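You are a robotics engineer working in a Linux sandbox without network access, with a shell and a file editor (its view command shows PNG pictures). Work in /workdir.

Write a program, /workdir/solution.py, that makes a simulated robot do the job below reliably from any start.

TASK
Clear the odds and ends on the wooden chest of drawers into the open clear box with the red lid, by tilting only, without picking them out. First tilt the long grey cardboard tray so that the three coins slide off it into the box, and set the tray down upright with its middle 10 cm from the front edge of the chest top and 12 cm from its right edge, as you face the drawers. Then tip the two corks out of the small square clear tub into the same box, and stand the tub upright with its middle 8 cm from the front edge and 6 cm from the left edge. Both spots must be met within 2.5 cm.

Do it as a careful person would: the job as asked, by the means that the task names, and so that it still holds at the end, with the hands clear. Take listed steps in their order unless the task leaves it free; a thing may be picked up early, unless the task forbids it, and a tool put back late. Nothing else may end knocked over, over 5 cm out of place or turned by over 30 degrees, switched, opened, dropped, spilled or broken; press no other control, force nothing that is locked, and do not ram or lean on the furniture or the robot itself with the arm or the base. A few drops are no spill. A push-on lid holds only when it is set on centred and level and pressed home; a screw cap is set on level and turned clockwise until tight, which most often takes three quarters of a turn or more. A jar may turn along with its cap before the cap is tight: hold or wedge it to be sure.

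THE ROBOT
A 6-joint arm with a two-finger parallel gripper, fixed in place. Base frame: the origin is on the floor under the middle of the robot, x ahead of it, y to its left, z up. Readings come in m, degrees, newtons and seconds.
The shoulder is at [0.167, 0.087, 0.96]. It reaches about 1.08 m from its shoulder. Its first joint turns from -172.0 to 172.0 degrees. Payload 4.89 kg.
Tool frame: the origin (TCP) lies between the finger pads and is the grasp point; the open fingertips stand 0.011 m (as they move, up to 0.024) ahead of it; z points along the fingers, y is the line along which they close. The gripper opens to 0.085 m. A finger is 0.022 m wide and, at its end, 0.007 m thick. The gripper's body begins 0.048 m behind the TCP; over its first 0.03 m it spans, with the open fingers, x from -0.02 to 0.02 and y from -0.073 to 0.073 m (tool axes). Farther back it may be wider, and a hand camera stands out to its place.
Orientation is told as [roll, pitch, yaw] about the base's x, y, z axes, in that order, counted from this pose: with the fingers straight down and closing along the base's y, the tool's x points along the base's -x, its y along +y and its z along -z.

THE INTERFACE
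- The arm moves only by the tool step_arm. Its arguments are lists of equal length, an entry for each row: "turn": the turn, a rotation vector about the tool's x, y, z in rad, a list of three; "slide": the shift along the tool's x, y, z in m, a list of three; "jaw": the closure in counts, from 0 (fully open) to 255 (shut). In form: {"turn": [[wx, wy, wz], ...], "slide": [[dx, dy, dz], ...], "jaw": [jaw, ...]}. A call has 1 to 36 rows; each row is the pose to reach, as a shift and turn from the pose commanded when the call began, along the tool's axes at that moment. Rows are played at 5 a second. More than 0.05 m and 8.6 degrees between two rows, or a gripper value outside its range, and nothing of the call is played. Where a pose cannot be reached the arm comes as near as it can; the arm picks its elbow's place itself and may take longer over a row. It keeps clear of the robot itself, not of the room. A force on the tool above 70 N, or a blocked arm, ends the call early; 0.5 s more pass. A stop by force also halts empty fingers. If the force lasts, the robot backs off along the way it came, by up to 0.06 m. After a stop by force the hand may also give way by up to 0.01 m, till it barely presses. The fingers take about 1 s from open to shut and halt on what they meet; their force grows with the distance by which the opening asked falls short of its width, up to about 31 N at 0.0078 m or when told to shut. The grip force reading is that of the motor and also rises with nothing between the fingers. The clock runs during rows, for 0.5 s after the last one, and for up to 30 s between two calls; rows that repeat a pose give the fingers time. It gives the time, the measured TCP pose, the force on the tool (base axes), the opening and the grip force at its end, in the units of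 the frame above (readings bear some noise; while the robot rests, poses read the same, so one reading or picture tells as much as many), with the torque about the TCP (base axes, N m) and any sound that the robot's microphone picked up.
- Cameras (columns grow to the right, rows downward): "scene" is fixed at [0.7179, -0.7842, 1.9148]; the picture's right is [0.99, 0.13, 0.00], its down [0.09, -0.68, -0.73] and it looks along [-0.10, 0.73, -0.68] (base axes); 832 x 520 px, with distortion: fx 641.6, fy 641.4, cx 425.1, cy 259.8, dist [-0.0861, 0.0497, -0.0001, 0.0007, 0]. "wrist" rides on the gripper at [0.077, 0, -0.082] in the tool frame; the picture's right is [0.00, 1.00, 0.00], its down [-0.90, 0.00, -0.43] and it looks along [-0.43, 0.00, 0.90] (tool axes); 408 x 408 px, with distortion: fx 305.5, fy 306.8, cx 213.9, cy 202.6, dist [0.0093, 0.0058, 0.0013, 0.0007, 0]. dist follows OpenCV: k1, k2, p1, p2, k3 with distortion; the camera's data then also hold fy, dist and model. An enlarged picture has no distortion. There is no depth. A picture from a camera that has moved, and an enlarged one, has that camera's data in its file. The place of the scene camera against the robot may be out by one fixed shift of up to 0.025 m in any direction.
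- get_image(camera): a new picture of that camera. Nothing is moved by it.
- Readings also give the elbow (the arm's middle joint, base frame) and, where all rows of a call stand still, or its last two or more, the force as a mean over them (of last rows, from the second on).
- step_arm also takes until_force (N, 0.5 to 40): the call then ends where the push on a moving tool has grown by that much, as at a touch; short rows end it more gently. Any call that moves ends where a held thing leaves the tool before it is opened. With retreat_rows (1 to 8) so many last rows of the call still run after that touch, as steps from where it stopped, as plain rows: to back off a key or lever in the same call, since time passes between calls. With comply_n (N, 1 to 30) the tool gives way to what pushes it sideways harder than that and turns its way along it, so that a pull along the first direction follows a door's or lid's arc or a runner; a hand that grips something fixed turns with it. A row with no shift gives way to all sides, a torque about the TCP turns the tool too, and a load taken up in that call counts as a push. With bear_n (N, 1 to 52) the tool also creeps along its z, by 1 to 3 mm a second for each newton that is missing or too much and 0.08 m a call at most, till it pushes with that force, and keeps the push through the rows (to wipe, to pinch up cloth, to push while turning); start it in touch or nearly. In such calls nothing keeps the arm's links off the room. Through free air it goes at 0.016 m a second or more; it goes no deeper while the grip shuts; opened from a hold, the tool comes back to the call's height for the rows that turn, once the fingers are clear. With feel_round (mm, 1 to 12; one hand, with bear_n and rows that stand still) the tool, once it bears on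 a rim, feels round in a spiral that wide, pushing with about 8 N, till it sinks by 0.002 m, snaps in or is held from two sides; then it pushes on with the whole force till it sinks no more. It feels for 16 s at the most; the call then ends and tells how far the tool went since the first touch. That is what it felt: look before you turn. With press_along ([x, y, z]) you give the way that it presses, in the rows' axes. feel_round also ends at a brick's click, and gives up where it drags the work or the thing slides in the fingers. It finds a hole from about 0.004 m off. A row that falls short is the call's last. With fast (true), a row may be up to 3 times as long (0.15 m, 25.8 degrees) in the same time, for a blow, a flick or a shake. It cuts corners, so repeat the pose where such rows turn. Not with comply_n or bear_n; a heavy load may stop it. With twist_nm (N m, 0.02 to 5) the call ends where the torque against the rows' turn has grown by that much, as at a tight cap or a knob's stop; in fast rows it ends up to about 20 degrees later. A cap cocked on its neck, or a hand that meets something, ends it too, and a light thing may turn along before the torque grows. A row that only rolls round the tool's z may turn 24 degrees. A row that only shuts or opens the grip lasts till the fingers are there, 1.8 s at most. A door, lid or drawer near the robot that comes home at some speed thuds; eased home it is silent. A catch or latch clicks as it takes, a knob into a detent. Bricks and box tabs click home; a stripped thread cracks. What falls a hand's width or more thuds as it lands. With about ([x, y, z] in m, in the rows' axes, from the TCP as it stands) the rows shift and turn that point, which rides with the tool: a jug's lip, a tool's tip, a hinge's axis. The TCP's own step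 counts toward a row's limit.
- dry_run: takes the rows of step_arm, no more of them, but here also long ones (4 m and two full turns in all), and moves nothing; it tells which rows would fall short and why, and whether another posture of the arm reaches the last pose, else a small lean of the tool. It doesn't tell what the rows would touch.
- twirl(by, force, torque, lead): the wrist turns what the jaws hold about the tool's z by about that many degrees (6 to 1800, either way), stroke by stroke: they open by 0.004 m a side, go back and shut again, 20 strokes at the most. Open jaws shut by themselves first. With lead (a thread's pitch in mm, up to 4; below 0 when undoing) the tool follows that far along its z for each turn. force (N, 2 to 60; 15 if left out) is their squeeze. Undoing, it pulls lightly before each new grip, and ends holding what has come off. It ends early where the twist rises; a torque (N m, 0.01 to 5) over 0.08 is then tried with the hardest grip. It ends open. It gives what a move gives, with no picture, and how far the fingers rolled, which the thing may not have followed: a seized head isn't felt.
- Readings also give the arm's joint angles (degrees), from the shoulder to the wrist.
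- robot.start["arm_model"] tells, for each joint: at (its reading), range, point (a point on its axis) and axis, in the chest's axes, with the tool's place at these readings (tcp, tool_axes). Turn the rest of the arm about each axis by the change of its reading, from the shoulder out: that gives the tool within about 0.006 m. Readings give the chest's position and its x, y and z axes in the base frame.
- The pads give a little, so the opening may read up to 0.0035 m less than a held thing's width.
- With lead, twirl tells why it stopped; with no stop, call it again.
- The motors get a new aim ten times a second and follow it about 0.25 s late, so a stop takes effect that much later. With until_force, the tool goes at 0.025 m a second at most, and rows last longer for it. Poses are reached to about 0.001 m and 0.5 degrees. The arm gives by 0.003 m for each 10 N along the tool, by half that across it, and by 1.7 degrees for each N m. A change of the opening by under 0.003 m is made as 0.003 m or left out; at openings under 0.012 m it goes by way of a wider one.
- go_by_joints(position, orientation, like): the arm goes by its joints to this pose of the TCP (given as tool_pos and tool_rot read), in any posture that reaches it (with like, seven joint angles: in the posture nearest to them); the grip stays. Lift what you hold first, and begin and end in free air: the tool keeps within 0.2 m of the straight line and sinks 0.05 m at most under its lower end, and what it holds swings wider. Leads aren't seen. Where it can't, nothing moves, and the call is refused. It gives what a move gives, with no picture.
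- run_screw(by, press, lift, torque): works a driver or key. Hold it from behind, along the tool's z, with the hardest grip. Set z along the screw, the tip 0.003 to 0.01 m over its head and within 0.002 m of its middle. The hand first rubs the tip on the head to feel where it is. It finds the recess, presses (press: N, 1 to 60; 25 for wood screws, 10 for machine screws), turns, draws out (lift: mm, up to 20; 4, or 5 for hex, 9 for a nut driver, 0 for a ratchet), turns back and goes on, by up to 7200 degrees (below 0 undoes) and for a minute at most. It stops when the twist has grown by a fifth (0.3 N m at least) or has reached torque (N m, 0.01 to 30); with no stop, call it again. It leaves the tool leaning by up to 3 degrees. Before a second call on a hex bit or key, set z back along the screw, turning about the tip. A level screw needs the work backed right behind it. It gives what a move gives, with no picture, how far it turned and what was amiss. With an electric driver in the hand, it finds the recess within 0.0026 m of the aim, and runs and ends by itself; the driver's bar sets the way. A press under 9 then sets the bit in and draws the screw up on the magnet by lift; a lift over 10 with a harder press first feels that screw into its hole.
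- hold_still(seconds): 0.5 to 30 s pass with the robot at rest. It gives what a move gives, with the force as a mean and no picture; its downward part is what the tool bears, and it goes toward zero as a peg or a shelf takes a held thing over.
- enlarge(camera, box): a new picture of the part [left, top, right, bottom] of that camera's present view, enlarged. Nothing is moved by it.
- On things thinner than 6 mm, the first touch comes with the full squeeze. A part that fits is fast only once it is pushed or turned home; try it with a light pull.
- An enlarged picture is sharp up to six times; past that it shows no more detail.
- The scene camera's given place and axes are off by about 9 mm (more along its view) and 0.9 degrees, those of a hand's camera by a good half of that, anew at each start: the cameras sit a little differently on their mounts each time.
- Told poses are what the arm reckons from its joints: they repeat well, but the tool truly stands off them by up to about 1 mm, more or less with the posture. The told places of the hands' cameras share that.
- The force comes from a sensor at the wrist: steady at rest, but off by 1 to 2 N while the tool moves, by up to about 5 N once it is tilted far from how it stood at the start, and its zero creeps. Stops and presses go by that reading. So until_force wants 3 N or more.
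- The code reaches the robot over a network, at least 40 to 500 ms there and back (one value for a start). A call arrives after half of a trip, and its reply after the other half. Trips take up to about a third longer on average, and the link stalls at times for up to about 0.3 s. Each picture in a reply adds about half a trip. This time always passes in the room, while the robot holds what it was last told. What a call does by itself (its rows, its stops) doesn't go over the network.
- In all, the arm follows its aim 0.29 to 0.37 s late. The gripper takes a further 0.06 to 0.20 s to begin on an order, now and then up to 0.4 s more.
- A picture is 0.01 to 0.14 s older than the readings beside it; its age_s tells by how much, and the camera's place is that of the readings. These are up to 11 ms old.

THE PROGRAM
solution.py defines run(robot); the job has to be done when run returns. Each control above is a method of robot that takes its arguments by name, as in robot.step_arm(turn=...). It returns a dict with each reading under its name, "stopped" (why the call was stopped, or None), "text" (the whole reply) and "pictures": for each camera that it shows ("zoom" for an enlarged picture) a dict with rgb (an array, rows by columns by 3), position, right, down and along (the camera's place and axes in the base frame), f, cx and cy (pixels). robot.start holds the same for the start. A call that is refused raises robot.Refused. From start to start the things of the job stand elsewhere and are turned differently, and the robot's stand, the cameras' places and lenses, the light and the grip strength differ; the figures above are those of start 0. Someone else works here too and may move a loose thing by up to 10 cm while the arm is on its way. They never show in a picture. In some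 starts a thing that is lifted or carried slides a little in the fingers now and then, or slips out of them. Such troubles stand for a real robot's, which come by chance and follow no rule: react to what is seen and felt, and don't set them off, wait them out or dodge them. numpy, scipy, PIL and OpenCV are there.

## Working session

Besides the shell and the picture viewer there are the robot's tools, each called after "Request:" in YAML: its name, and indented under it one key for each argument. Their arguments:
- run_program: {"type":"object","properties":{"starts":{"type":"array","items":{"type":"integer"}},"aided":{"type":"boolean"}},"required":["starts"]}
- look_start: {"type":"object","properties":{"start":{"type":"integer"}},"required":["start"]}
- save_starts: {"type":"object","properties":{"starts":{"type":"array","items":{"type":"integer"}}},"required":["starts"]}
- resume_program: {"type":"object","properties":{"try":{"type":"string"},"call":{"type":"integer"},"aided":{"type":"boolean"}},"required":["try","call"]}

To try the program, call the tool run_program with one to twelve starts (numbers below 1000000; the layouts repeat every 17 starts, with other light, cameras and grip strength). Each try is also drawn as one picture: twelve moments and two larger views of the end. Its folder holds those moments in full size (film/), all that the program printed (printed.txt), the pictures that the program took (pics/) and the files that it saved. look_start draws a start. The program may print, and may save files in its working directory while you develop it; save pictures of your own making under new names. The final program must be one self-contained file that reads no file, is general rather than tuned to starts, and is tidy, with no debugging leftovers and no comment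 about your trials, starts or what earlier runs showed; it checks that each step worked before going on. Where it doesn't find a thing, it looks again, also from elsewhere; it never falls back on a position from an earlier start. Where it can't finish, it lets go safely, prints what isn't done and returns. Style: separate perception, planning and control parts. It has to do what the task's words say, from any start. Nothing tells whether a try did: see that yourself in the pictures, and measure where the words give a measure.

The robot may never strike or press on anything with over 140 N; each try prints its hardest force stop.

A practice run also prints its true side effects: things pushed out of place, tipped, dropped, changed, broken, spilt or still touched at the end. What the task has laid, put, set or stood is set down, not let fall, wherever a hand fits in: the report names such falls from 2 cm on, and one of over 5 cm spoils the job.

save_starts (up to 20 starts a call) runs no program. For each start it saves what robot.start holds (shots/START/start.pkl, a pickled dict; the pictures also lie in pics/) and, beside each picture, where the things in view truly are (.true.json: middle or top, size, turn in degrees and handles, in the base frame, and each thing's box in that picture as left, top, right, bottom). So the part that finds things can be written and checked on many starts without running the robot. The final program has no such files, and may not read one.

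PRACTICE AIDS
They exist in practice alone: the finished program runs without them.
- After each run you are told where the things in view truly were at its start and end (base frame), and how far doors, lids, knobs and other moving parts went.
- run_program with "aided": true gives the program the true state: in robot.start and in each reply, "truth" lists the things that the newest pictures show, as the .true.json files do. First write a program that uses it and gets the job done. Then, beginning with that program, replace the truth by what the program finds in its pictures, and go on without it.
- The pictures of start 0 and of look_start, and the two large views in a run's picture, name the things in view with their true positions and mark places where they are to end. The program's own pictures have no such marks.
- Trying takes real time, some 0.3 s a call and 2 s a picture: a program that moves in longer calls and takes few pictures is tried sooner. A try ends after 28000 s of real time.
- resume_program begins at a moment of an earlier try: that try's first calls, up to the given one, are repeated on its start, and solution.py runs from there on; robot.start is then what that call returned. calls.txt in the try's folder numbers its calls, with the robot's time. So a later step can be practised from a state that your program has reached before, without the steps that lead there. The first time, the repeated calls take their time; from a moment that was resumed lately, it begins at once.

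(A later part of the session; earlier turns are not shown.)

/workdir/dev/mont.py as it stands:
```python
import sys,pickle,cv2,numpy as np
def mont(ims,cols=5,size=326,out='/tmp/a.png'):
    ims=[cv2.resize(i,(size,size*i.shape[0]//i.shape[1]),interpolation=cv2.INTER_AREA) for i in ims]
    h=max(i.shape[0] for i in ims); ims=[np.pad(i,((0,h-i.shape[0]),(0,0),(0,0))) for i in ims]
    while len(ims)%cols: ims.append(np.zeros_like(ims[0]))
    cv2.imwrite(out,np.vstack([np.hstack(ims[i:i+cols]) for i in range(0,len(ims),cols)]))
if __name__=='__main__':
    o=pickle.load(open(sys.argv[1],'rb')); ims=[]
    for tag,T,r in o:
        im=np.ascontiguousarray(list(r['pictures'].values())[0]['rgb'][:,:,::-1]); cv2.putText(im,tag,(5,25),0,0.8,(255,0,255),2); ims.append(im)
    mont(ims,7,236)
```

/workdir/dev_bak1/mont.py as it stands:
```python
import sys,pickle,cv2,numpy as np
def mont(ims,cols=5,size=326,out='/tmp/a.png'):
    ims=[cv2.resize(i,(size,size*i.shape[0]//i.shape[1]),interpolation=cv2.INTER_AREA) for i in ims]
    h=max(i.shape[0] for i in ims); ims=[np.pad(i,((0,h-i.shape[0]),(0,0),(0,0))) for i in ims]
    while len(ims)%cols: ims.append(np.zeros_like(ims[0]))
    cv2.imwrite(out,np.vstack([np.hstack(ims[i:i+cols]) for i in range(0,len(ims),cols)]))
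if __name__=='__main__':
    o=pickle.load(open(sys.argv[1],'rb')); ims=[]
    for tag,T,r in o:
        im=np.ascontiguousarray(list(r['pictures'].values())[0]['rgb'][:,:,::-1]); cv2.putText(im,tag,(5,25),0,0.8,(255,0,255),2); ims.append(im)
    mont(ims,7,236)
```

Request:
run_program:
  starts: [101,102,103,104,105,106,107,108,109,110,111,112]
  aided: false

```text
start 101: the program ran to its end; ended at 167 s after 53 calls; force stops 0; side effects: none; picture: runs/016_start101/film.png
truly, at the start (base frame, m): egg tray middle [0.88, -0.04, 0.896], turned -90.0 degrees; leftovers box middle [0.8, 0.16, 0.925], turned -90.0 degrees; coin middle [0.88, -0.075, 0.89], turned -90.0 degrees; coin middle [0.88, -0.04, 0.89], turned -90.0 degrees; coin middle [0.88, -0.005, 0.89], turned -90.0 degrees; hall chest top top [0.73, 0.16, 0.885], turned -90.0 degrees; small tub middle [0.71, 0.33, 0.9], turned -90.0 degrees; cork middle [0.723, 0.33, 0.909], turned -90.0 degrees; cork middle [0.697, 0.33, 0.909], turned -90.0 degrees
truly, at the end (base frame, m): egg tray middle [0.732, -0.022, 0.896], turned -91.0 degrees; leftovers box middle [0.8, 0.16, 0.925], turned -90.0 degrees; coin middle [0.752, 0.179, 0.89], turned 170.0 degrees; coin middle [0.776, 0.166, 0.89], turned -24.0 degrees; coin middle [0.756, 0.16, 0.892], turned -17.0 degrees; hall chest top top [0.73, 0.16, 0.885], turned -90.0 degrees; small tub middle [0.715, 0.4, 0.9], turned -91.0 degrees; cork middle [0.752, 0.125, 0.899], turned -76.0 degrees; cork middle [0.837, 0.124, 0.899], turned 6.0 degrees; fuse board cover middle [0.966, 0.155, 1.42], turned to 0.0 degrees (shut 0.0, open 110.0); sockets breaker middle [0.989, 0.11, 1.426], turned to 60.0 degrees (shut 0.0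, open 60.0); cooker breaker middle [0.989, 0.21, 1.426], turned to 60.0 degrees (shut 0.0, open 60.0); leftovers box lid middle [0.908, 0.16, 1.036], turned to 115.0 degrees (shut 0.0, open 115.0); battery charger plug middle [1.04, 0.21, 1.185], turned -90.0 degrees
truly, parts that move: fuse board cover turns from 0 (shut) to 110 (open) degrees: 0 at the start, 0 to 0 on the way, 0 at the end; cooker breaker turns from 0 (shut) to 60 (open) degrees: 60 at the start, 60 to 60 on the way, 60 at the end; sockets breaker turns from 0 (shut) to 60 (open) degrees: 60 at the start, 60 to 60 on the way, 60 at the end; leftovers box lid turns from 0 (shut) to 115 (open) degrees: 115 at the start, 115 to 115 on the way, 115 at the end; hall chest top drawer slides from 0 (shut) to 290 (open) mm: 0 at the start, 0 to 0 on the way, 0 at the end; hall chest second drawer slides from 0 (shut) to 290 (open) mm: 0 at the start, 0 to 0 on the way, 0 at the end; hall light switch slides from 0 (shut) to 3 (open) mm: -0 at the start, -0 to -0 on the way, -0 at the end; sprung minus contact slides from 0 (shut) to 3 (open) mm: -0 at the start, -0 to -0 on the way, -0 at the end
Done.

start 102: the program ran to its end; ended at 166 s after 52 calls; force stops 0; side effects: none; picture: runs/016_start102/film.png
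truly, at the start (base frame, m): egg tray middle [0.93, 0.01, 0.896], turned -90.0 degrees; leftovers box middle [0.85, 0.21, 0.925], turned -90.0 degrees; coin middle [0.93, -0.025, 0.89], turned -90.0 degrees; coin middle [0.93, 0.01, 0.89], turned -90.0 degrees; coin middle [0.93, 0.045, 0.89], turned -90.0 degrees; hall chest top top [0.78, 0.21, 0.885], turned -90.0 degrees; small tub middle [0.76, 0.38, 0.9], turned -90.0 degrees; cork middle [0.773, 0.38, 0.909], turned -90.0 degrees; cork middle [0.747, 0.38, 0.909], turned -90.0 degrees
truly, at the end (base frame, m): egg tray middle [0.782, 0.028, 0.896], turned -90.0 degrees; leftovers box middle [0.85, 0.21, 0.925], turned -90.0 degrees; coin middle [0.793, 0.19, 0.89], turned -140.0 degrees; coin middle [0.814, 0.21, 0.89], turned -131.0 degrees; coin middle [0.858, 0.208, 0.89], turned -15.0 degrees; hall chest top top [0.78, 0.21, 0.885], turned -90.0 degrees; small tub middle [0.762, 0.449, 0.9], turned -90.0 degrees; cork middle [0.815, 0.17, 0.899], turned 117.0 degrees; cork middle [0.856, 0.161, 0.899], turned 162.0 degrees; fuse board cover middle [1.016, 0.205, 1.42], turned to 0.0 degrees (shut 0.0, open 110.0); leftovers box lid middle [0.958, 0.21, 1.036], turned to 115.0 degrees (shut 0.0, open 115.0)
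truly, parts that move: fuse board cover turns from 0 (shut) to 110 (open) degrees: 0 at the start, 0 to 0 on the way, 0 at the end; leftovers box lid turns from 0 (shut) to 115 (open) degrees: 115 at the start, 115 to 115 on the way, 115 at the end; hall chest top drawer slides from 0 (shut) to 290 (open) mm: 0 at the start, 0 to 0 on the way, 0 at the end; hall chest second drawer slides from 0 (shut) to 290 (open) mm: 0 at the start, 0 to 0 on the way, 0 at the end; sprung minus contact slides from 0 (shut) to 3 (open) mm: -0 at the start, -0 to -0 on the way, -0 at the end
Done.

start 103: the program ran to its end; ended at 161 s after 53 calls; force stops 0; side effects: none; picture: runs/016_start103/film.png
truly, at the start (base frame, m): egg tray middle [0.88, 0.01, 0.896], turned -90.0 degrees; leftovers box middle [0.8, 0.21, 0.925], turned -90.0 degrees; coin middle [0.88, -0.025, 0.89], turned -90.0 degrees; coin middle [0.88, 0.01, 0.89], turned -90.0 degrees; coin middle [0.88, 0.045, 0.89], turned -90.0 degrees; hall chest top top [0.73, 0.21, 0.885], turned -90.0 degrees; small tub middle [0.71, 0.38, 0.9], turned -90.0 degrees; cork middle [0.723, 0.38, 0.909], turned -90.0 degrees; cork middle [0.697, 0.38, 0.909], turned -90.0 degrees
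truly, at the end (base frame, m): egg tray middle [0.732, 0.027, 0.896], turned -90.0 degrees; leftovers box middle [0.8, 0.21, 0.925], turned -90.0 degrees; coin middle [0.801, 0.221, 0.901], turned 80.0 degrees; coin middle [0.757, 0.212, 0.89], turned -26.0 degrees; coin middle [0.799, 0.199, 0.89], turned -101.0 degrees; hall chest top top [0.73, 0.21, 0.885], turned -90.0 degrees; small tub middle [0.716, 0.447, 0.9], turned -90.0 degrees; cork middle [0.822, 0.16, 0.899], turned 177.0 degrees; cork middle [0.749, 0.166, 0.899], turned -22.0 degrees; fuse board cover middle [0.966, 0.205, 1.42], turned to 0.0 degrees (shut 0.0, open 110.0); sockets breaker middle [0.989, 0.16, 1.426], turned to 60.0 degrees (shut 0.0, open 60.0); leftovers box lid middle [0.908, 0.21, 1.036], turned to 115.0 degrees (shut 0.0, open 115.0); battery charger plug middle [1.04, 0.26, 1.185], turned -90.0 degrees
truly, parts that move: fuse board cover turns from 0 (shut) to 110 (open) degrees: 0 at the start, 0 to 0 on the way, 0 at the end; sockets breaker turns from 0 (shut) to 60 (open) degrees: 60 at the start, 60 to 60 on the way, 60 at the end; leftovers box lid turns from 0 (shut) to 115 (open) degrees: 115 at the start, 115 to 115 on the way, 115 at the end; hall chest top drawer slides from 0 (shut) to 290 (open) mm: 0 at the start, 0 to 0 on the way, 0 at the end; hall chest second drawer slides from 0 (shut) to 290 (open) mm: 0 at the start, 0 to 0 on the way, 0 at the end; hall light switch slides from 0 (shut) to 3 (open) mm: -0 at the start, -0 to -0 on the way, -0 at the end; sprung minus contact slides from 0 (shut) to 3 (open) mm: -0 at the start, -0 to -0 on the way, -0 at the end
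Done.

start 104: the program ran to its end; ended at 162 s after 53 calls; force stops 0; side effects: none; picture: runs/016_start104/film.png
truly, at the start (base frame, m): egg tray middle [0.88, -0.04, 0.896], turned -90.0 degrees; leftovers box middle [0.8, 0.16, 0.925], turned -90.0 degrees; coin middle [0.88, -0.075, 0.89], turned -90.0 degrees; coin middle [0.88, -0.04, 0.89], turned -90.0 degrees; coin middle [0.88, -0.005, 0.89], turned -90.0 degrees; hall chest top top [0.73, 0.16, 0.885], turned -90.0 degrees; small tub middle [0.71, 0.33, 0.9], turned -90.0 degrees; cork middle [0.723, 0.33, 0.909], turned -90.0 degrees; cork middle [0.697, 0.33, 0.909], turned -90.0 degrees
truly, at the end (base frame, m): egg tray middle [0.731, -0.021, 0.896], turned -90.0 degrees; leftovers box middle [0.8, 0.16, 0.925], turned -90.0 degrees; coin middle [0.828, 0.113, 0.89], turned 5.0 degrees; coin middle [0.804, 0.208, 0.89], turned -53.0 degrees; coin middle [0.803, 0.155, 0.89], turned -27.0 degrees; hall chest top top [0.73, 0.16, 0.885], turned -90.0 degrees; small tub middle [0.712, 0.4, 0.9], turned -90.0 degrees; cork middle [0.788, 0.128, 0.909], turned -156.0 degrees; cork middle [0.85, 0.144, 0.91], turned -83.0 degrees; fuse board cover middle [0.966, 0.155, 1.42], turned to 0.0 degrees (shut 0.0, open 110.0); sockets breaker middle [0.989, 0.11, 1.426], turned to 60.0 degrees (shut 0.0, open 60.0); leftovers box lid middle [0.908, 0.16, 1.036], turned to 115.0 degrees (shut 0.0, open 115.0); battery charger plug middle [1.04, 0.21, 1.185], turned -90.0 degrees
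truly, parts that move: fuse board cover turns from 0 (shut) to 110 (open) degrees: 0 at the start, 0 to 0 on the way, 0 at the end; sockets breaker turns from 0 (shut) to 60 (open) degrees: 60 at the start, 60 to 60 on the way, 60 at the end; leftovers box lid turns from 0 (shut) to 115 (open) degrees: 115 at the start, 115 to 115 on the way, 115 at the end; hall chest top drawer slides from 0 (shut) to 290 (open) mm: 0 at the start, 0 to 0 on the way, 0 at the end; hall chest second drawer slides from 0 (shut) to 290 (open) mm: 0 at the start, 0 to 0 on the way, 0 at the end; hall light switch slides from 0 (shut) to 3 (open) mm: -0 at the start, -0 to -0 on the way, -0 at the end; sprung minus contact slides from 0 (shut) to 3 (open) mm: -0 at the start, -0 to -0 on the way, -0 at the end
Done.

start 105: the program ran to its end; ended at 147 s after 52 calls; force stops 0; side effects: none; picture: runs/016_start105/film.png
truly, at the start (base frame, m): egg tray middle [0.93, 0.01, 0.896], turned -90.0 degrees; leftovers box middle [0.85, 0.21, 0.925], turned -90.0 degrees; coin middle [0.93, -0.025, 0.89], turned -90.0 degrees; coin middle [0.93, 0.01, 0.89], turned -90.0 degrees; coin middle [0.93, 0.045, 0.89], turned -90.0 degrees; hall chest top top [0.78, 0.21, 0.885], turned -90.0 degrees; small tub middle [0.76, 0.38, 0.9], turned -90.0 degrees; cork middle [0.773, 0.38, 0.909], turned -90.0 degrees; cork middle [0.747, 0.38, 0.909], turned -90.0 degrees
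truly, at the end (base frame, m): egg tray middle [0.78, 0.03, 0.896], turned -90.0 degrees; leftovers box middle [0.85, 0.21, 0.925], turned -90.0 degrees; coin middle [0.834, 0.26, 0.89], turned -169.0 degrees; coin middle [0.794, 0.252, 0.89], turned 52.0 degrees; coin middle [0.827, 0.196, 0.89], turned 127.0 degrees; hall chest top top [0.78, 0.21, 0.885], turned -90.0 degrees; small tub middle [0.762, 0.449, 0.9], turned -90.0 degrees; cork middle [0.859, 0.23, 0.899], turned 112.0 degrees; cork middle [0.893, 0.205, 0.899], turned -48.0 degrees; fuse board cover middle [1.016, 0.205, 1.42], turned to 0.0 degrees (shut 0.0, open 110.0); sockets breaker middle [1.039, 0.16, 1.426], turned to 60.0 degrees (shut 0.0, open 60.0); cooker breaker middle [1.039, 0.26, 1.426], turned to 60.0 degrees (shut 0.0, open 60.0); leftovers box lid middle [0.958, 0.21, 1.036], turned to 115.0 degrees (shut 0.0, open 115.0)
truly, parts that move: fuse board cover turns from 0 (shut) to 110 (open) degrees: 0 at the start, 0 to 0 on the way, 0 at the end; cooker breaker turns from 0 (shut) to 60 (open) degrees: 60 at the start, 60 to 60 on the way, 60 at the end; sockets breaker turns from 0 (shut) to 60 (open) degrees: 60 at the start, 60 to 60 on the way, 60 at the end; leftovers box lid turns from 0 (shut) to 115 (open) degrees: 115 at the start, 115 to 115 on the way, 115 at the end; hall chest top drawer slides from 0 (shut) to 290 (open) mm: 0 at the start, 0 to 0 on the way, 0 at the end; hall chest second drawer slides from 0 (shut) to 290 (open) mm: 0 at the start, 0 to 0 on the way, 0 at the end; sprung minus contact slides from 0 (shut) to 3 (open) mm: -0 at the start, -0 to -0 on the way, -0 at the end
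Done.

start 106: the program ran to its end; ended at 218 s after 69 calls; force stops 0; side effects: none; picture: runs/016_start106/film.png
truly, at the start (base frame, m): egg tray middle [0.88, 0.01, 0.896], turned -90.0 degrees; leftovers box middle [0.8, 0.21, 0.925], turned -90.0 degrees; coin middle [0.88, -0.025, 0.89], turned -90.0 degrees; coin middle [0.88, 0.01, 0.89], turned -90.0 degrees; coin middle [0.88, 0.045, 0.89], turned -90.0 degrees; hall chest top top [0.73, 0.21, 0.885], turned -90.0 degrees; small tub middle [0.71, 0.38, 0.9], turned -90.0 degrees; cork middle [0.723, 0.38, 0.909], turned -90.0 degrees; cork middle [0.697, 0.38, 0.909], turned -90.0 degrees
truly, at the end (base frame, m): egg tray middle [0.731, 0.029, 0.896], turned -90.0 degrees; leftovers box middle [0.8, 0.21, 0.925], turned -90.0 degrees; coin middle [0.751, 0.249, 0.89], turned -46.0 degrees; coin middle [0.761, 0.22, 0.89], turned 170.0 degrees; coin middle [0.745, 0.213, 0.892], turned 152.0 degrees; hall chest top top [0.73, 0.21, 0.885], turned -90.0 degrees; small tub middle [0.712, 0.448, 0.9], turned -90.0 degrees; cork middle [0.826, 0.164, 0.899], turned -151.0 degrees; cork middle [0.807, 0.156, 0.908], turned 73.0 degrees; leftovers box lid middle [0.908, 0.21, 1.036], turned to 115.0 degrees (shut 0.0, open 115.0); fuse board cover middle [0.966, 0.205, 1.42], turned to 0.0 degrees (shut 0.0, open 110.0); sockets breaker middle [0.989, 0.16, 1.426], turned to 60.0 degrees (shut 0.0, open 60.0); cooker breaker middle [0.989, 0.26, 1.426], turned to 60.0 degrees (shut 0.0, open 60.0); battery charger plug middle [1.04, 0.26, 1.185], turned -90.0 degrees
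truly, parts that move: fuse board cover turns from 0 (shut) to 110 (open) degrees: 0 at the start, 0 to 0 on the way, 0 at the end; cooker breaker turns from 0 (shut) to 60 (open) degrees: 60 at the start, 60 to 60 on the way, 60 at the end; sockets breaker turns from 0 (shut) to 60 (open) degrees: 60 at the start, 60 to 60 on the way, 60 at the end; leftovers box lid turns from 0 (shut) to 115 (open) degrees: 115 at the start, 115 to 115 on the way, 115 at the end; hall chest top drawer slides from 0 (shut) to 290 (open) mm: 0 at the start, 0 to 0 on the way, 0 at the end; hall chest second drawer slides from 0 (shut) to 290 (open) mm: 0 at the start, 0 to 0 on the way, 0 at the end; hall light switch slides from 0 (shut) to 3 (open) mm: -0 at the start, -0 to -0 on the way, -0 at the end; sprung minus contact slides from 0 (shut) to 3 (open) mm: -0 at the start, -0 to -0 on the way, -0 at the end
Note: the tub slipped out of the fingers; looking again.
Done.

start 107: the program ran to its end; ended at 164 s after 29 calls; force stops 0; side effects: none; picture: runs/016_start107/film.png
truly, at the start (base frame, m): egg tray middle [0.88, -0.04, 0.896], turned -90.0 degrees; leftovers box middle [0.8, 0.16, 0.925], turned -90.0 degrees; coin middle [0.88, -0.075, 0.89], turned -90.0 degrees; coin middle [0.88, -0.04, 0.89], turned -90.0 degrees; coin middle [0.88, -0.005, 0.89], turned -90.0 degrees; hall chest top top [0.73, 0.16, 0.885], turned -90.0 degrees; small tub middle [0.71, 0.33, 0.9], turned -90.0 degrees; cork middle [0.723, 0.33, 0.909], turned -90.0 degrees; cork middle [0.697, 0.33, 0.909], turned -90.0 degrees
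truly, at the end (base frame, m): egg tray middle [0.88, -0.04, 0.896], turned -90.0 degrees; leftovers box middle [0.8, 0.16, 0.925], turned -90.0 degrees; coin middle [0.88, -0.075, 0.89], turned -90.0 degrees; coin middle [0.88, -0.04, 0.89], turned -90.0 degrees; coin middle [0.88, -0.005, 0.89], turned -90.0 degrees; hall chest top top [0.73, 0.16, 0.885], turned -90.0 degrees; small tub middle [0.71, 0.33, 0.9], turned -90.0 degrees; cork middle [0.723, 0.33, 0.909], turned -90.0 degrees; cork middle [0.697, 0.33, 0.909], turned -90.0 degrees; leftovers box lid middle [0.908, 0.16, 1.036], turned to 115.0 degrees (shut 0.0, open 115.0); battery charger plug middle [1.04, 0.21, 1.185], turned -90.0 degrees; fuse board cover middle [0.966, 0.155, 1.42], turned to 0.0 degrees (shut 0.0, open 110.0); battery charger cord middle [1.013, 0.212, 0.983]; sockets breaker middle [0.989, 0.11, 1.426], turned to 60.0 degrees (shut 0.0, open 60.0); battery charger middle [0.89, 0.3, 0.899], turned -90.0 degrees; hall chest top drawer middle [0.782, 0.16, 0.747], slid to 0.0 (shut 0.0, open 0.29)
truly, parts that move: fuse board cover turns from 0 (shut) to 110 (open) degrees: 0 at the start, 0 to 0 on the way, 0 at the end; cooker breaker turns from 0 (shut) to 60 (open) degrees: 60 at the start, 60 to 60 on the way, 60 at the end; leftovers box lid turns from 0 (shut) to 115 (open) degrees: 115 at the start, 115 to 115 on the way, 115 at the end; sockets breaker turns from 0 (shut) to 60 (open) degrees: 60 at the start, 60 to 60 on the way, 60 at the end; hall light switch slides from 0 (shut) to 3 (open) mm: -0 at the start, -0 to -0 on the way, -0 at the end; hall chest top drawer slides from 0 (shut) to 290 (open) mm: 0 at the start, 0 to 0 on the way, 0 at the end; sprung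 minus contact slides from 0 (shut) to 3 (open) mm: -0 at the start, -0 to -0 on the way, -0 at the end
Stopping: the box or a container was not found standing on the chest.
Not done: tipping the coins out of the tray; standing the tray on its spot; tipping the corks out of the tub; standing the tub on its spot.

start 108: the program ran to its end; ended at 149 s after 52 calls; force stops 0; side effects: none; picture: runs/016_start108/film.png
truly, at the start (base frame, m): egg tray middle [0.93, 0.01, 0.896], turned -90.0 degrees; leftovers box middle [0.85, 0.21, 0.925], turned -90.0 degrees; coin middle [0.93, -0.025, 0.89], turned -90.0 degrees; coin middle [0.93, 0.01, 0.89], turned -90.0 degrees; coin middle [0.93, 0.045, 0.89], turned -90.0 degrees; hall chest top top [0.78, 0.21, 0.885], turned -90.0 degrees; small tub middle [0.76, 0.38, 0.9], turned -90.0 degrees; cork middle [0.773, 0.38, 0.909], turned -90.0 degrees; cork middle [0.747, 0.38, 0.909], turned -90.0 degrees
truly, at the end (base frame, m): egg tray middle [0.783, 0.029, 0.896], turned -90.0 degrees; leftovers box middle [0.85, 0.21, 0.925], turned -90.0 degrees; coin middle [0.819, 0.159, 0.89], turned 73.0 degrees; coin middle [0.798, 0.198, 0.89], turned 86.0 degrees; coin middle [0.865, 0.263, 0.89], turned -12.0 degrees; hall chest top top [0.78, 0.21, 0.885], turned -90.0 degrees; small tub middle [0.762, 0.449, 0.9], turned -90.0 degrees; cork middle [0.818, 0.207, 0.899], turned 51.0 degrees; cork middle [0.8, 0.176, 0.9], turned -51.0 degrees; fuse board cover middle [1.016, 0.205, 1.42], turned to 0.0 degrees (shut 0.0, open 110.0); sockets breaker middle [1.039, 0.16, 1.426], turned to 60.0 degrees (shut 0.0, open 60.0); cooker breaker middle [1.039, 0.26, 1.426], turned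 to 60.0 degrees (shut 0.0, open 60.0); leftovers box lid middle [0.958, 0.21, 1.036], turned to 115.0 degrees (shut 0.0, open 115.0); battery charger plug middle [1.09, 0.26, 1.185], turned -90.0 degrees
truly, parts that move: fuse board cover turns from 0 (shut) to 110 (open) degrees: 0 at the start, 0 to 0 on the way, 0 at the end; cooker breaker turns from 0 (shut) to 60 (open) degrees: 60 at the start, 60 to 60 on the way, 60 at the end; sockets breaker turns from 0 (shut) to 60 (open) degrees: 60 at the start, 60 to 60 on the way, 60 at the end; leftovers box lid turns from 0 (shut) to 115 (open) degrees: 115 at the start, 115 to 115 on the way, 115 at the end; hall chest top drawer slides from 0 (shut) to 290 (open) mm: 0 at the start, 0 to 0 on the way, 0 at the end; hall chest second drawer slides from 0 (shut) to 290 (open) mm: 0 at the start, 0 to 0 on the way, 0 at the end; sprung minus contact slides from 0 (shut) to 3 (open) mm: -0 at the start, -0 to -0 on the way, -0 at the end; hall light switch slides from 0 (shut) to 3 (open) mm: -0 at the start, -0 to -0 on the way, -0 at the end
Done.

start 109: the program ran to its end; ended at 195 s after 68 calls; force stops 0; side effects: none; picture: runs/016_start109/film.png
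truly, at the start (base frame, m): egg tray middle [0.88, 0.01, 0.896], turned -90.0 degrees; leftovers box middle [0.8, 0.21, 0.925], turned -90.0 degrees; coin middle [0.88, -0.025, 0.89], turned -90.0 degrees; coin middle [0.88, 0.01, 0.89], turned -90.0 degrees; coin middle [0.88, 0.045, 0.89], turned -90.0 degrees; hall chest top top [0.73, 0.21, 0.885], turned -90.0 degrees; small tub middle [0.71, 0.38, 0.9], turned -90.0 degrees; cork middle [0.723, 0.38, 0.909], turned -90.0 degrees; cork middle [0.697, 0.38, 0.909], turned -90.0 degrees
truly, at the end (base frame, m): egg tray middle [0.732, 0.031, 0.896], turned -90.0 degrees; leftovers box middle [0.8, 0.21, 0.925], turned -90.0 degrees; coin middle [0.782, 0.198, 0.89], turned -42.0 degrees; coin middle [0.792, 0.185, 0.892], turned -60.0 degrees; hall chest top top [0.73, 0.21, 0.885], turned -90.0 degrees; small tub middle [0.709, 0.45, 0.9], turned -93.0 degrees; cork middle [0.808, 0.231, 0.901], turned -163.0 degrees; cork middle [0.748, 0.159, 0.899], turned -1.0 degrees; leftovers box lid middle [0.908, 0.21, 1.036], turned to 115.0 degrees (shut 0.0, open 115.0); fuse board cover middle [0.966, 0.206, 1.42], turned to 0.0 degrees (shut 0.0, open 110.0); cooker breaker middle [0.989, 0.26, 1.426], turned to 60.0 degrees (shut 0.0, open 60.0); battery charger plug middle [1.04, 0.26, 1.185], turned -90.0 degrees
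truly, parts that move: fuse board cover turns from 0 (shut) to 110 (open) degrees: 0 at the start, 0 to 0 on the way, 0 at the end; cooker breaker turns from 0 (shut) to 60 (open) degrees: 60 at the start, 60 to 60 on the way, 60 at the end; leftovers box lid turns from 0 (shut) to 115 (open) degrees: 115 at the start, 115 to 115 on the way, 115 at the end; hall chest top drawer slides from 0 (shut) to 290 (open) mm: 0 at the start, 0 to 0 on the way, 0 at the end; hall chest second drawer slides from 0 (shut) to 290 (open) mm: 0 at the start, 0 to 0 on the way, 0 at the end; hall light switch slides from 0 (shut) to 3 (open) mm: -0 at the start, -0 to -0 on the way, -0 at the end; sprung minus contact slides from 0 (shut) to 3 (open) mm: -0 at the start, -0 to -0 on the way, -0 at the end
Note: the tub slipped out of the fingers; looking again.
Done.

start 110: the program ran to its end; ended at 191 s after 53 calls; force stops 0; side effects: none; picture: runs/016_start110/film.png
truly, at the start (base frame, m): egg tray middle [0.88, -0.04, 0.896], turned -90.0 degrees; leftovers box middle [0.8, 0.16, 0.925], turned -90.0 degrees; coin middle [0.88, -0.075, 0.89], turned -90.0 degrees; coin middle [0.88, -0.04, 0.89], turned -90.0 degrees; coin middle [0.88, -0.005, 0.89], turned -90.0 degrees; hall chest top top [0.73, 0.16, 0.885], turned -90.0 degrees; small tub middle [0.71, 0.33, 0.9], turned -90.0 degrees; cork middle [0.723, 0.33, 0.909], turned -90.0 degrees; cork middle [0.697, 0.33, 0.909], turned -90.0 degrees
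truly, at the end (base frame, m): egg tray middle [0.73, -0.022, 0.896], turned -90.0 degrees; leftovers box middle [0.8, 0.16, 0.925], turned -90.0 degrees; coin middle [0.8, 0.143, 0.89], turned -9.0 degrees; coin middle [0.747, 0.135, 0.89], turned -134.0 degrees; coin middle [0.786, 0.166, 0.89], turned -3.0 degrees; hall chest top top [0.73, 0.16, 0.885], turned -90.0 degrees; small tub middle [0.711, 0.398, 0.9], turned -90.0 degrees; cork middle [0.833, 0.13, 0.899], turned -120.0 degrees; cork middle [0.837, 0.158, 0.909], turned -127.0 degrees; fuse board cover middle [0.966, 0.155, 1.42], turned to 0.0 degrees (shut 0.0, open 110.0); leftovers box lid middle [0.908, 0.16, 1.036], turned to 115.0 degrees (shut 0.0, open 115.0); battery charger plug middle [1.04, 0.21, 1.185], turned -90.0 degrees
truly, parts that move: fuse board cover turns from 0 (shut) to 110 (open) degrees: 0 at the start, 0 to 0 on the way, 0 at the end; leftovers box lid turns from 0 (shut) to 115 (open) degrees: 115 at the start, 115 to 115 on the way, 115 at the end; hall chest top drawer slides from 0 (shut) to 290 (open) mm: 0 at the start, 0 to 0 on the way, 0 at the end; hall chest second drawer slides from 0 (shut) to 290 (open) mm: 0 at the start, 0 to 0 on the way, 0 at the end; hall light switch slides from 0 (shut) to 3 (open) mm: -0 at the start, -0 to -0 on the way, -0 at the end; sprung minus contact slides from 0 (shut) to 3 (open) mm: -0 at the start, -0 to -0 on the way, -0 at the end
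Done.

start 111: the program ran to its end; ended at 202 s after 69 calls; force stops 0; side effects: none; picture: runs/016_start111/film.png
truly, at the start (base frame, m): egg tray middle [0.93, 0.01, 0.896], turned -90.0 degrees; leftovers box middle [0.85, 0.21, 0.925], turned -90.0 degrees; coin middle [0.93, -0.025, 0.89], turned -90.0 degrees; coin middle [0.93, 0.01, 0.89], turned -90.0 degrees; coin middle [0.93, 0.045, 0.89], turned -90.0 degrees; hall chest top top [0.78, 0.21, 0.885], turned -90.0 degrees; small tub middle [0.76, 0.38, 0.9], turned -90.0 degrees; cork middle [0.773, 0.38, 0.909], turned -90.0 degrees; cork middle [0.747, 0.38, 0.909], turned -90.0 degrees
truly, at the end (base frame, m): egg tray middle [0.78, 0.027, 0.896], turned -90.0 degrees; leftovers box middle [0.85, 0.21, 0.925], turned -90.0 degrees; coin middle [0.855, 0.255, 0.89], turned -24.0 degrees; coin middle [0.844, 0.21, 0.89], turned -164.0 degrees; hall chest top top [0.78, 0.21, 0.885], turned -90.0 degrees; small tub middle [0.763, 0.446, 0.9], turned -91.0 degrees; cork middle [0.805, 0.161, 0.901], turned 142.0 degrees; cork middle [0.855, 0.183, 0.909], turned -74.0 degrees; leftovers box lid middle [0.958, 0.21, 1.036], turned to 115.0 degrees (shut 0.0, open 115.0); fuse board cover middle [1.016, 0.205, 1.42], turned to 0.0 degrees (shut 0.0, open 110.0); sockets breaker middle [1.039, 0.16, 1.426], turned to 60.0 degrees (shut 0.0, open 60.0); cooker breaker middle [1.039, 0.26, 1.426], turned to 60.0 degrees (shut 0.0, open 60.0); battery charger plug middle [1.09, 0.26, 1.185], turned -90.0 degrees
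truly, parts that move: fuse board cover turns from 0 (shut) to 110 (open) degrees: 0 at the start, 0 to 0 on the way, 0 at the end; cooker breaker turns from 0 (shut) to 60 (open) degrees: 60 at the start, 60 to 60 on the way, 60 at the end; sockets breaker turns from 0 (shut) to 60 (open) degrees: 60 at the start, 60 to 60 on the way, 60 at the end; leftovers box lid turns from 0 (shut) to 115 (open) degrees: 115 at the start, 115 to 115 on the way, 115 at the end; hall chest top drawer slides from 0 (shut) to 290 (open) mm: 0 at the start, 0 to 0 on the way, 0 at the end; hall chest second drawer slides from 0 (shut) to 290 (open) mm: 0 at the start, 0 to 0 on the way, 0 at the end; sprung minus contact slides from 0 (shut) to 3 (open) mm: -0 at the start, -0 to -0 on the way, -0 at the end; hall light switch slides from 0 (shut) to 3 (open) mm: -0 at the start, -0 to -0 on the way, -0 at the end
Note: the tub slipped out of the fingers; looking again.
Done.

start 112: the program ran to its end; ended at 155 s after 51 calls; force stops 0; side effects: none; picture: runs/016_start112/film.png
truly, at the start (base frame, m): egg tray middle [0.88, 0.01, 0.896], turned -90.0 degrees; leftovers box middle [0.8, 0.21, 0.925], turned -90.0 degrees; coin middle [0.88, -0.025, 0.89], turned -90.0 degrees; coin middle [0.88, 0.01, 0.89], turned -90.0 degrees; coin middle [0.88, 0.045, 0.89], turned -90.0 degrees; hall chest top top [0.73, 0.21, 0.885], turned -90.0 degrees; small tub middle [0.71, 0.38, 0.9], turned -90.0 degrees; cork middle [0.723, 0.38, 0.909], turned -90.0 degrees; cork middle [0.697, 0.38, 0.909], turned -90.0 degrees
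truly, at the end (base frame, m): egg tray middle [0.732, 0.03, 0.896], turned -90.0 degrees; leftovers box middle [0.8, 0.21, 0.925], turned -90.0 degrees; coin middle [0.742, 0.223, 0.89], turned 152.0 degrees; coin middle [0.778, 0.211, 0.89], turned 178.0 degrees; coin middle [0.746, 0.224, 0.892], turned 179.0 degrees; hall chest top top [0.73, 0.21, 0.885], turned -90.0 degrees; small tub middle [0.715, 0.447, 0.9], turned -90.0 degrees; cork middle [0.801, 0.199, 0.909], turned -143.0 degrees; cork middle [0.85, 0.223, 0.899], turned -50.0 degrees; fuse board cover middle [0.966, 0.205, 1.42], turned to 0.0 degrees (shut 0.0, open 110.0); leftovers box lid middle [0.908, 0.21, 1.036], turned to 115.0 degrees (shut 0.0, open 115.0); battery charger plug middle [1.04, 0.26, 1.185], turned -90.0 degrees
truly, parts that move: fuse board cover turns from 0 (shut) to 110 (open) degrees: 0 at the start, 0 to 0 on the way, 0 at the end; leftovers box lid turns from 0 (shut) to 115 (open) degrees: 115 at the start, 115 to 115 on the way, 115 at the end; hall chest top drawer slides from 0 (shut) to 290 (open) mm: 0 at the start, 0 to 0 on the way, 0 at the end; hall chest second drawer slides from 0 (shut) to 290 (open) mm: 0 at the start, 0 to 0 on the way, 0 at the end; hall light switch slides from 0 (shut) to 3 (open) mm: -0 at the start, -0 to -0 on the way, -0 at the end; sprung minus contact slides from 0 (shut) to 3 (open) mm: -0 at the start, -0 to -0 on the way, -0 at the end
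Done.
```

```bash
cd /workdir; ls runs/016_start107 runs/016_start107/pics; cat runs/016_start107/calls.txt | cut -c1-200; cat dev/show.py; cat dev/show2.py; cat dev/lib.py; cat dev/t_replay.py
```

```text
runs/016_start107:
calls.txt
film
film.png
pics
printed.txt
solution.py

runs/016_start107/pics:
000_scene.json
000_scene.png
000_wrist.json
000_wrist.png
001_scene.json
001_scene.png
004_wrist.json
004_wrist.png
006_wrist.json
006_wrist.png
013_wrist.json
013_wrist.png
020_wrist.json
020_wrist.png
027_wrist.json
027_wrist.png
033_wrist.json
033_wrist.png
039_wrist.json
039_wrist.png
045_wrist.json
045_wrist.png
1 0.2 s get_image
2 6.9 s step_arm
3 7.1 s get_image
4 9.3 s step_arm
5 9.5 s get_image
6 26.8 s step_arm
7 31.8 s step_arm
8 36.8 s step_arm
9 37.0 s get_image
10 49.3 s step_arm
11 54.5 s step_arm
12 59.8 s step_arm
13 59.9 s get_image
14 74.3 s step_arm
15 79.6 s step_arm
16 84.8 s step_arm
17 85.0 s get_image
18 98.1 s step_arm
19 103.3 s step_arm
20 108.5 s step_arm
21 108.7 s get_image
22 129.0 s step_arm
23 134.4 s step_arm
24 139.8 s step_arm
25 140.0 s get_image
26 152.9 s step_arm
27 158.3 s step_arm
28 163.8 s step_arm
29 164.0 s get_image
# usage: show.py RUN START idx idx ...   (or 'all')
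from lib import *
sh,meas,st=pickle.load(open(f'/workdir/runs/{sys.argv[1]}_start{sys.argv[2]}/shots.pkl','rb'))
idx=range(len(sh)) if sys.argv[3]=='all' else map(int,sys.argv[3:])
ims=[]
for i in idx:
    im=np.ascontiguousarray(pic(sh[i])['rgb'][:,:,::-1]); cv2.putText(im,f'{i} {sh[i][0][-16:]}',(5,25),0,0.8,(255,0,255),2); ims.append(im)
n=len(ims); mont(ims,min(n,4) if n<=8 else 7,380 if n<=8 else 230)
# usage: show2.py RUN:START:idx ...
from lib import *
ims=[]
for a in sys.argv[1:]:
    r,s,ii=a.split(':'); sh=shots(r,s)[0]
    for i in ii.split(','):
        im=np.ascontiguousarray(pic(sh[int(i)])['rgb'][:,:,::-1]); cv2.putText(im,f'{s}:{i} {sh[int(i)][0][-12:]}',(5,25),0,0.8,(255,0,255),2); ims.append(im)
n=len(ims); mont(ims,min(n,4) if n<=8 else 5,380 if n<=8 else 300)
import pickle,time,json,glob,sys
exec(open('/workdir/dev/p0_base.py').read()+open('/workdir/dev/p1_see.py').read()+open('/workdir/dev/p2_plan.py').read())
from mont import mont
def shots(run,s): return pickle.load(open(f'/workdir/runs/{run}_start{s}/shots.pkl','rb'))
def pic(x): return list(x[2]['pictures'].values())[0]
def truth(x,name):
    t=[t for t in x[2]['truth'] if t['name']==name]; return t[0] if t else None
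def tpose(t,dyaw=0): return frame([*t['centre'][:2],t['foot_top_z'][0]],t['yaw']*DEG+dyaw)
def draw(p,parts,scale=2):
    im=p['rgb']
    if 'dist' in p: im=cv2.undistort(im,np.array([[p['f'],0,p['cx']],[0,p['fy'],p['cy']],[0,0,1]]),np.array(p['dist']))
    im=np.ascontiguousarray(cv2.resize(im,None,fx=scale,fy=scale,interpolation=cv2.INTER_CUBIC)[:,:,::-1])
    for view,pose,model in parts:
        if pose is None: continue
        for e in model:
            px,n,off,st=nearest_edges(view,pose,e,2.5); sh=e.place(view,pose)[2]
            for q,o,s,v in zip(px,off,st,sh):
                if v: cv2.circle(im,tuple(np.clip(((q+.5)*scale-.5)*16,-1e5,1e5).astype(int)),24,(255,0,0) if np.isnan(s) else (0,255,0) if s>.45 and abs(o)<1.6 else (255,0,255),-1,cv2.LINE_AA,4)
    return im
BASE=np.array([0.06,0,0.96])
def mount_of(s):
    st=pickle.load(open(f'/workdir/shots/{s}/start.pkl','rb'))
    roll,pitch,yaw=np.array(st['tool_rot'])*DEG
    return inverse(frame(st['tool_pos'],yaw,pitch,roll)@frame(pitch=np.pi))@View(st['pictures']['wrist']).camera
def load(run,s):
    sh,meas,st=pickle.load(open(f'/workdir/runs/{run}_start{s}/shots.pkl','rb'))
    roll,pitch,yaw=np.array(st['tool_rot'])*DEG
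    M=inverse(frame(st['tool_pos'],yaw,pitch,roll)@frame(pitch=np.pi))@View(st['pictures']['wrist']).camera
    w=World(meas[0],meas[1],meas[2],meas[3])
    def view(i,hand=True):
        x=sh[i]; v=View(pic(x)); T=v.camera@inverse(M); v=v.moved(offset_frame(meas[4]))
        return (v.without(*finger_solids(T,x[3])) if hand else v),T
    return sh,w,view
# replays perception on logged (aided) runs with degraded pictures
from lib import *
import lib, multiprocessing as mp
np.set_printoptions(precision=1,suppress=True,linewidth=220)
NM={TRAY:'egg tray',TUB:'small tub'}
def degrade(p,mode,rng):
    im=p['rgb'].astype(np.float32)
    if mode=='blur': im=cv2.GaussianBlur(im,(0,0),1.1)
    if mode=='dark': im=im*0.55+rng.normal(0,2.5,im.shape)
    if mode=='bright': im=im*1.35
    if mode=='warm': im=im*(1.1,1,0.82)
    if mode=='cold': im=im*(0.88,1,1.2)
    if mode=='pale': im=im*0.7+im.mean(2,keepdims=True)*0.3
    if mode=='noise': im=im+rng.normal(0,5,im.shape)
    return {**p,'rgb':np.clip(im,0,255).astype(np.uint8)}
def one(a):
    run,s,mode=a; rng=np.random.default_rng(0); out=[]; worst={}
    def W(k,v,f=max): worst[k]=f(worst.get(k,v),v)
    sh,meas,st=pickle.load(open(f'/workdir/runs/{run}_start{s}/shots.pkl','rb'))
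    roll,pitch,yaw=np.array(st['tool_rot'])*DEG
    M=inverse(frame(st['tool_pos'],yaw,pitch,roll)@frame(pitch=np.pi))@View(st['pictures']['wrist']).camera
    V=[View(degrade(pic(x),mode,rng)) for x in sh]; T=[v.camera@inverse(M) for v in V]
    tb=tpose(truth(sh[1],'leftovers box'),np.pi/2)
    b=find_lid(V[0])
    if b is None or apart(b,tb,.15)>.07: out.append('scenelid')
    r=measure_chest(V[1:3],T[1:3],Arm(st).base)
    if r is None: return f'{run} {s} {mode} CHEST NONE'
    w,off=r; W('chest',max(np.linalg.norm((w.spot(k)-tb[:3,3]-d)) for k,d in((TRAY,(-.07,-.18,0)),(TUB,(-.09,.24,0))))*1e3)
    cal=lambda i:V[i].moved(offset_frame(off)); bey=lambda i:cal(i).without(*finger_solids(T[i],sh[i][3]))
    def stock(i):
        vs=[bey(i),bey(i+1)]; b=find_box(vs,w)
        if b is None or apart(b,tb,.15)>.008: out.append(f'{i} box'); return
        w.things={}; w.clutter=find_clutter(vs,w)
        if len(w.clutter)!=1: out.append(f'{i} clutter{len(w.clutter)}')
        for k in NM:
            p=find_container(vs,w,k); t=tpose(truth(sh[i],NM[k]) or truth(sh[i+1],NM[k]))
            if p is None: out.append(f'{i} {k.name} none'); p=t
            else: W('far',np.linalg.norm((p-t)[:2,3])*1e3); W('farsup',max(support(v,p,container_model(k,False))[1] for v in vs)*100,min)
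            w.things[k]=p
    stock(1); kind=TRAY; full=True; last=''
    for i in range(3,len(sh)):
        tag=sh[i][0]
        if tag.startswith('look_down'):
            if last!='first': stock(i); last='first'
            else: last=''
            continue
        t=truth(sh[i],NM[kind]); c=np.array(t['centre'])
        n=sum(np.linalg.norm(np.subtract(q['centre'],c))<.06 and q['centre'][2]>c[2]-.012 for q in sh[i][2]['truth'] if q['name']==kind.load[:-1])
        if tag.startswith('look_at/'):
            near=min((tpose(t,k*2*np.pi/kind.sides) for k in range(kind.sides)),key=lambda q:-q[:3,0]@T[i][:3,0]); was=inverse(T[i])@near
            p=find_container([bey(i)],w,kind,shifted(near,(.004,-.003,0)),.004)
            if p is None: out.append(f'{i} near none'); p=near
            W('near',apart(p,near,kind.length)*1e3); W('nearsup',support(bey(i),p,container_model(kind,True))[1]*100,min); w.things[kind]=p
            if holds_load(bey(i),kind,p)!=(n>0): out.append(f'{i} load{n}')
            if 'set_down' in tag: kind=TUB
        else:
            h=find_in_hand(cal(i),T[i],kind,was)
            if h is None: out.append(f'{i} hand none'); continue
            was=h; p=T[i]@h; W('hand',np.linalg.norm(carry(p,[(0,0,kind.height/2)])[0]-c)*1e3); W('tilt',abs(np.arccos(min(1,p[2,2]))/DEG-t['tilt']))
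            if holds_load(cal(i),kind,p)!=(n>0): out.append(f'{i} load{n}')
            b=recheck_box(bey(i).without(container_solid(kind,p,.003)),w)
            if b is not w.box: out.append(f'{i} rebox'+('None' if b is None else ''))
    return f'{run} {s} {mode} '+' '.join(f'{k} {v:.0f}' for k,v in worst.items())+(' !! '+', '.join(out) if out else '')
if __name__=='__main__':
    jobs=[(sys.argv[1],s,m) for m in sys.argv[3].split(',') for s in sys.argv[2].split(',')]
    with mp.Pool(2) as pool:
        for r in pool.imap(one,jobs): print(r,flush=True)
```

View /workdir/runs/016_start107/film.png

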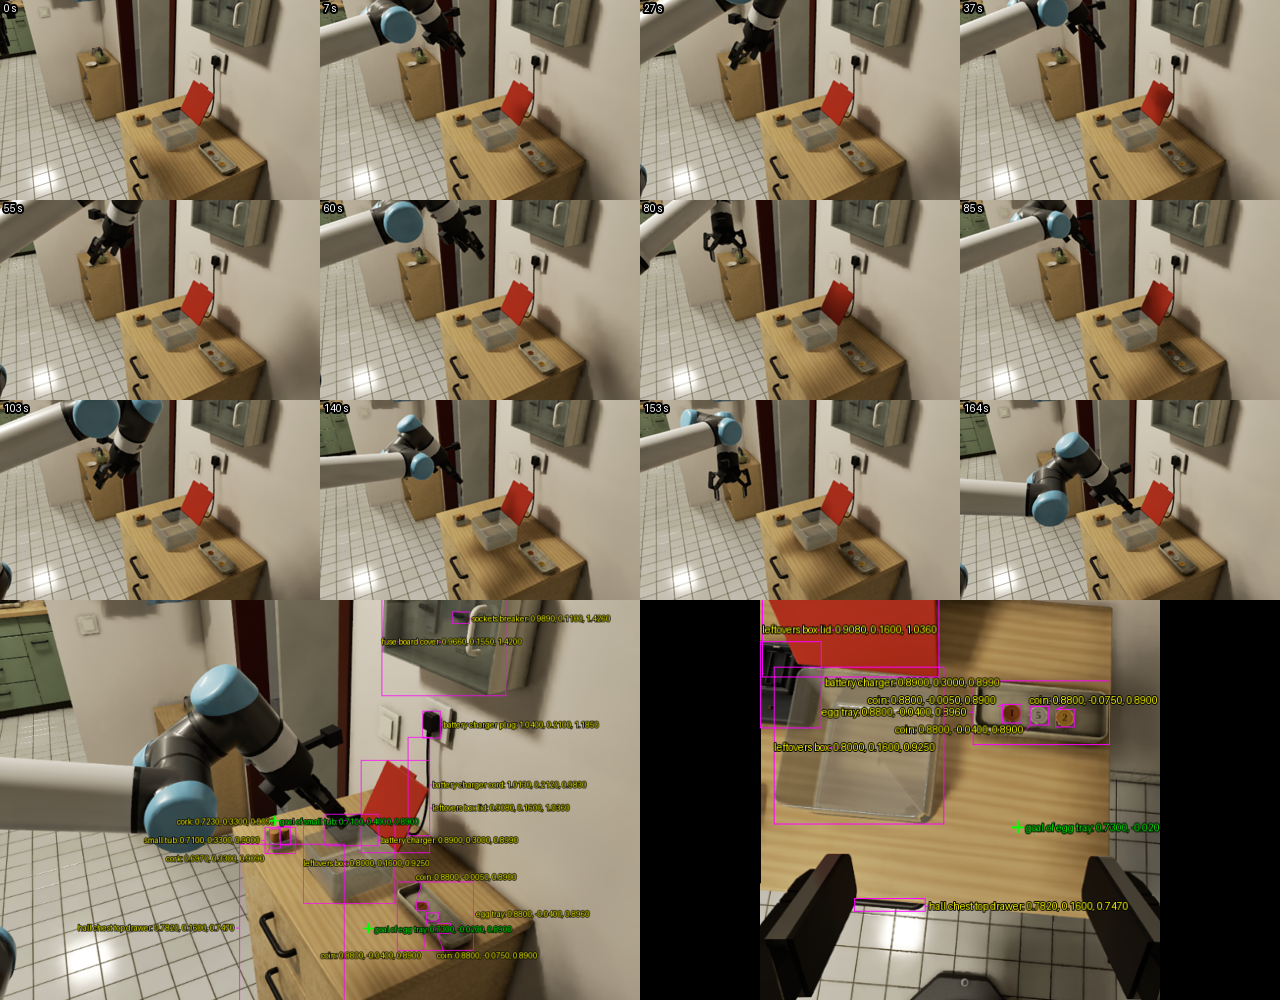

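```bash
cd /workdir; cat runs/016_start107/pics/004_wrist.json; echo; cat runs/016_start107/pics/000_wrist.json; cd dev; python - <<'E'
import cv2,glob
from mont import mont
fs=sorted(glob.glob('/workdir/runs/016_start107/pics/0*_wrist.png'))[1:]
mont([cv2.imread(f) for f in fs],4,380)
E
```

```text
{"position": [0.6714, 0.2044, 1.4093], "right": [0.3062, -0.9519, 0.0065], "down": [-0.9459, -0.3051, -0.1108], "along": [0.1074, 0.0277, -0.9938], "f": 305.5, "cx": 213.9, "cy": 202.6, "fy": 306.8, "dist": [0.0093, 0.0058, 0.0013, 0.0007, 0], "model": "radial", "age_s": 0.048}
{"position": [0.1862, 0.2861, 1.4313], "right": [-0.0005, 1.0, -0.0012], "down": [0.903, 0.001, 0.4296], "along": [0.4296, -0.0009, -0.903], "f": 305.5, "cx": 213.9, "cy": 202.6, "fy": 306.8, "dist": [0.0093, 0.0058, 0.0013, 0.0007, 0], "model": "radial", "age_s": 0.035}
```

Request:
save_starts:
  starts: [107,106,109,111]

```text
shots/107: start.pkl, pics/000_scene.true.json, pics/000_wrist.true.json
shots/106: start.pkl, pics/000_scene.true.json, pics/000_wrist.true.json
shots/109: start.pkl, pics/000_scene.true.json, pics/000_wrist.true.json
shots/111: start.pkl, pics/000_scene.true.json, pics/000_wrist.true.json
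```

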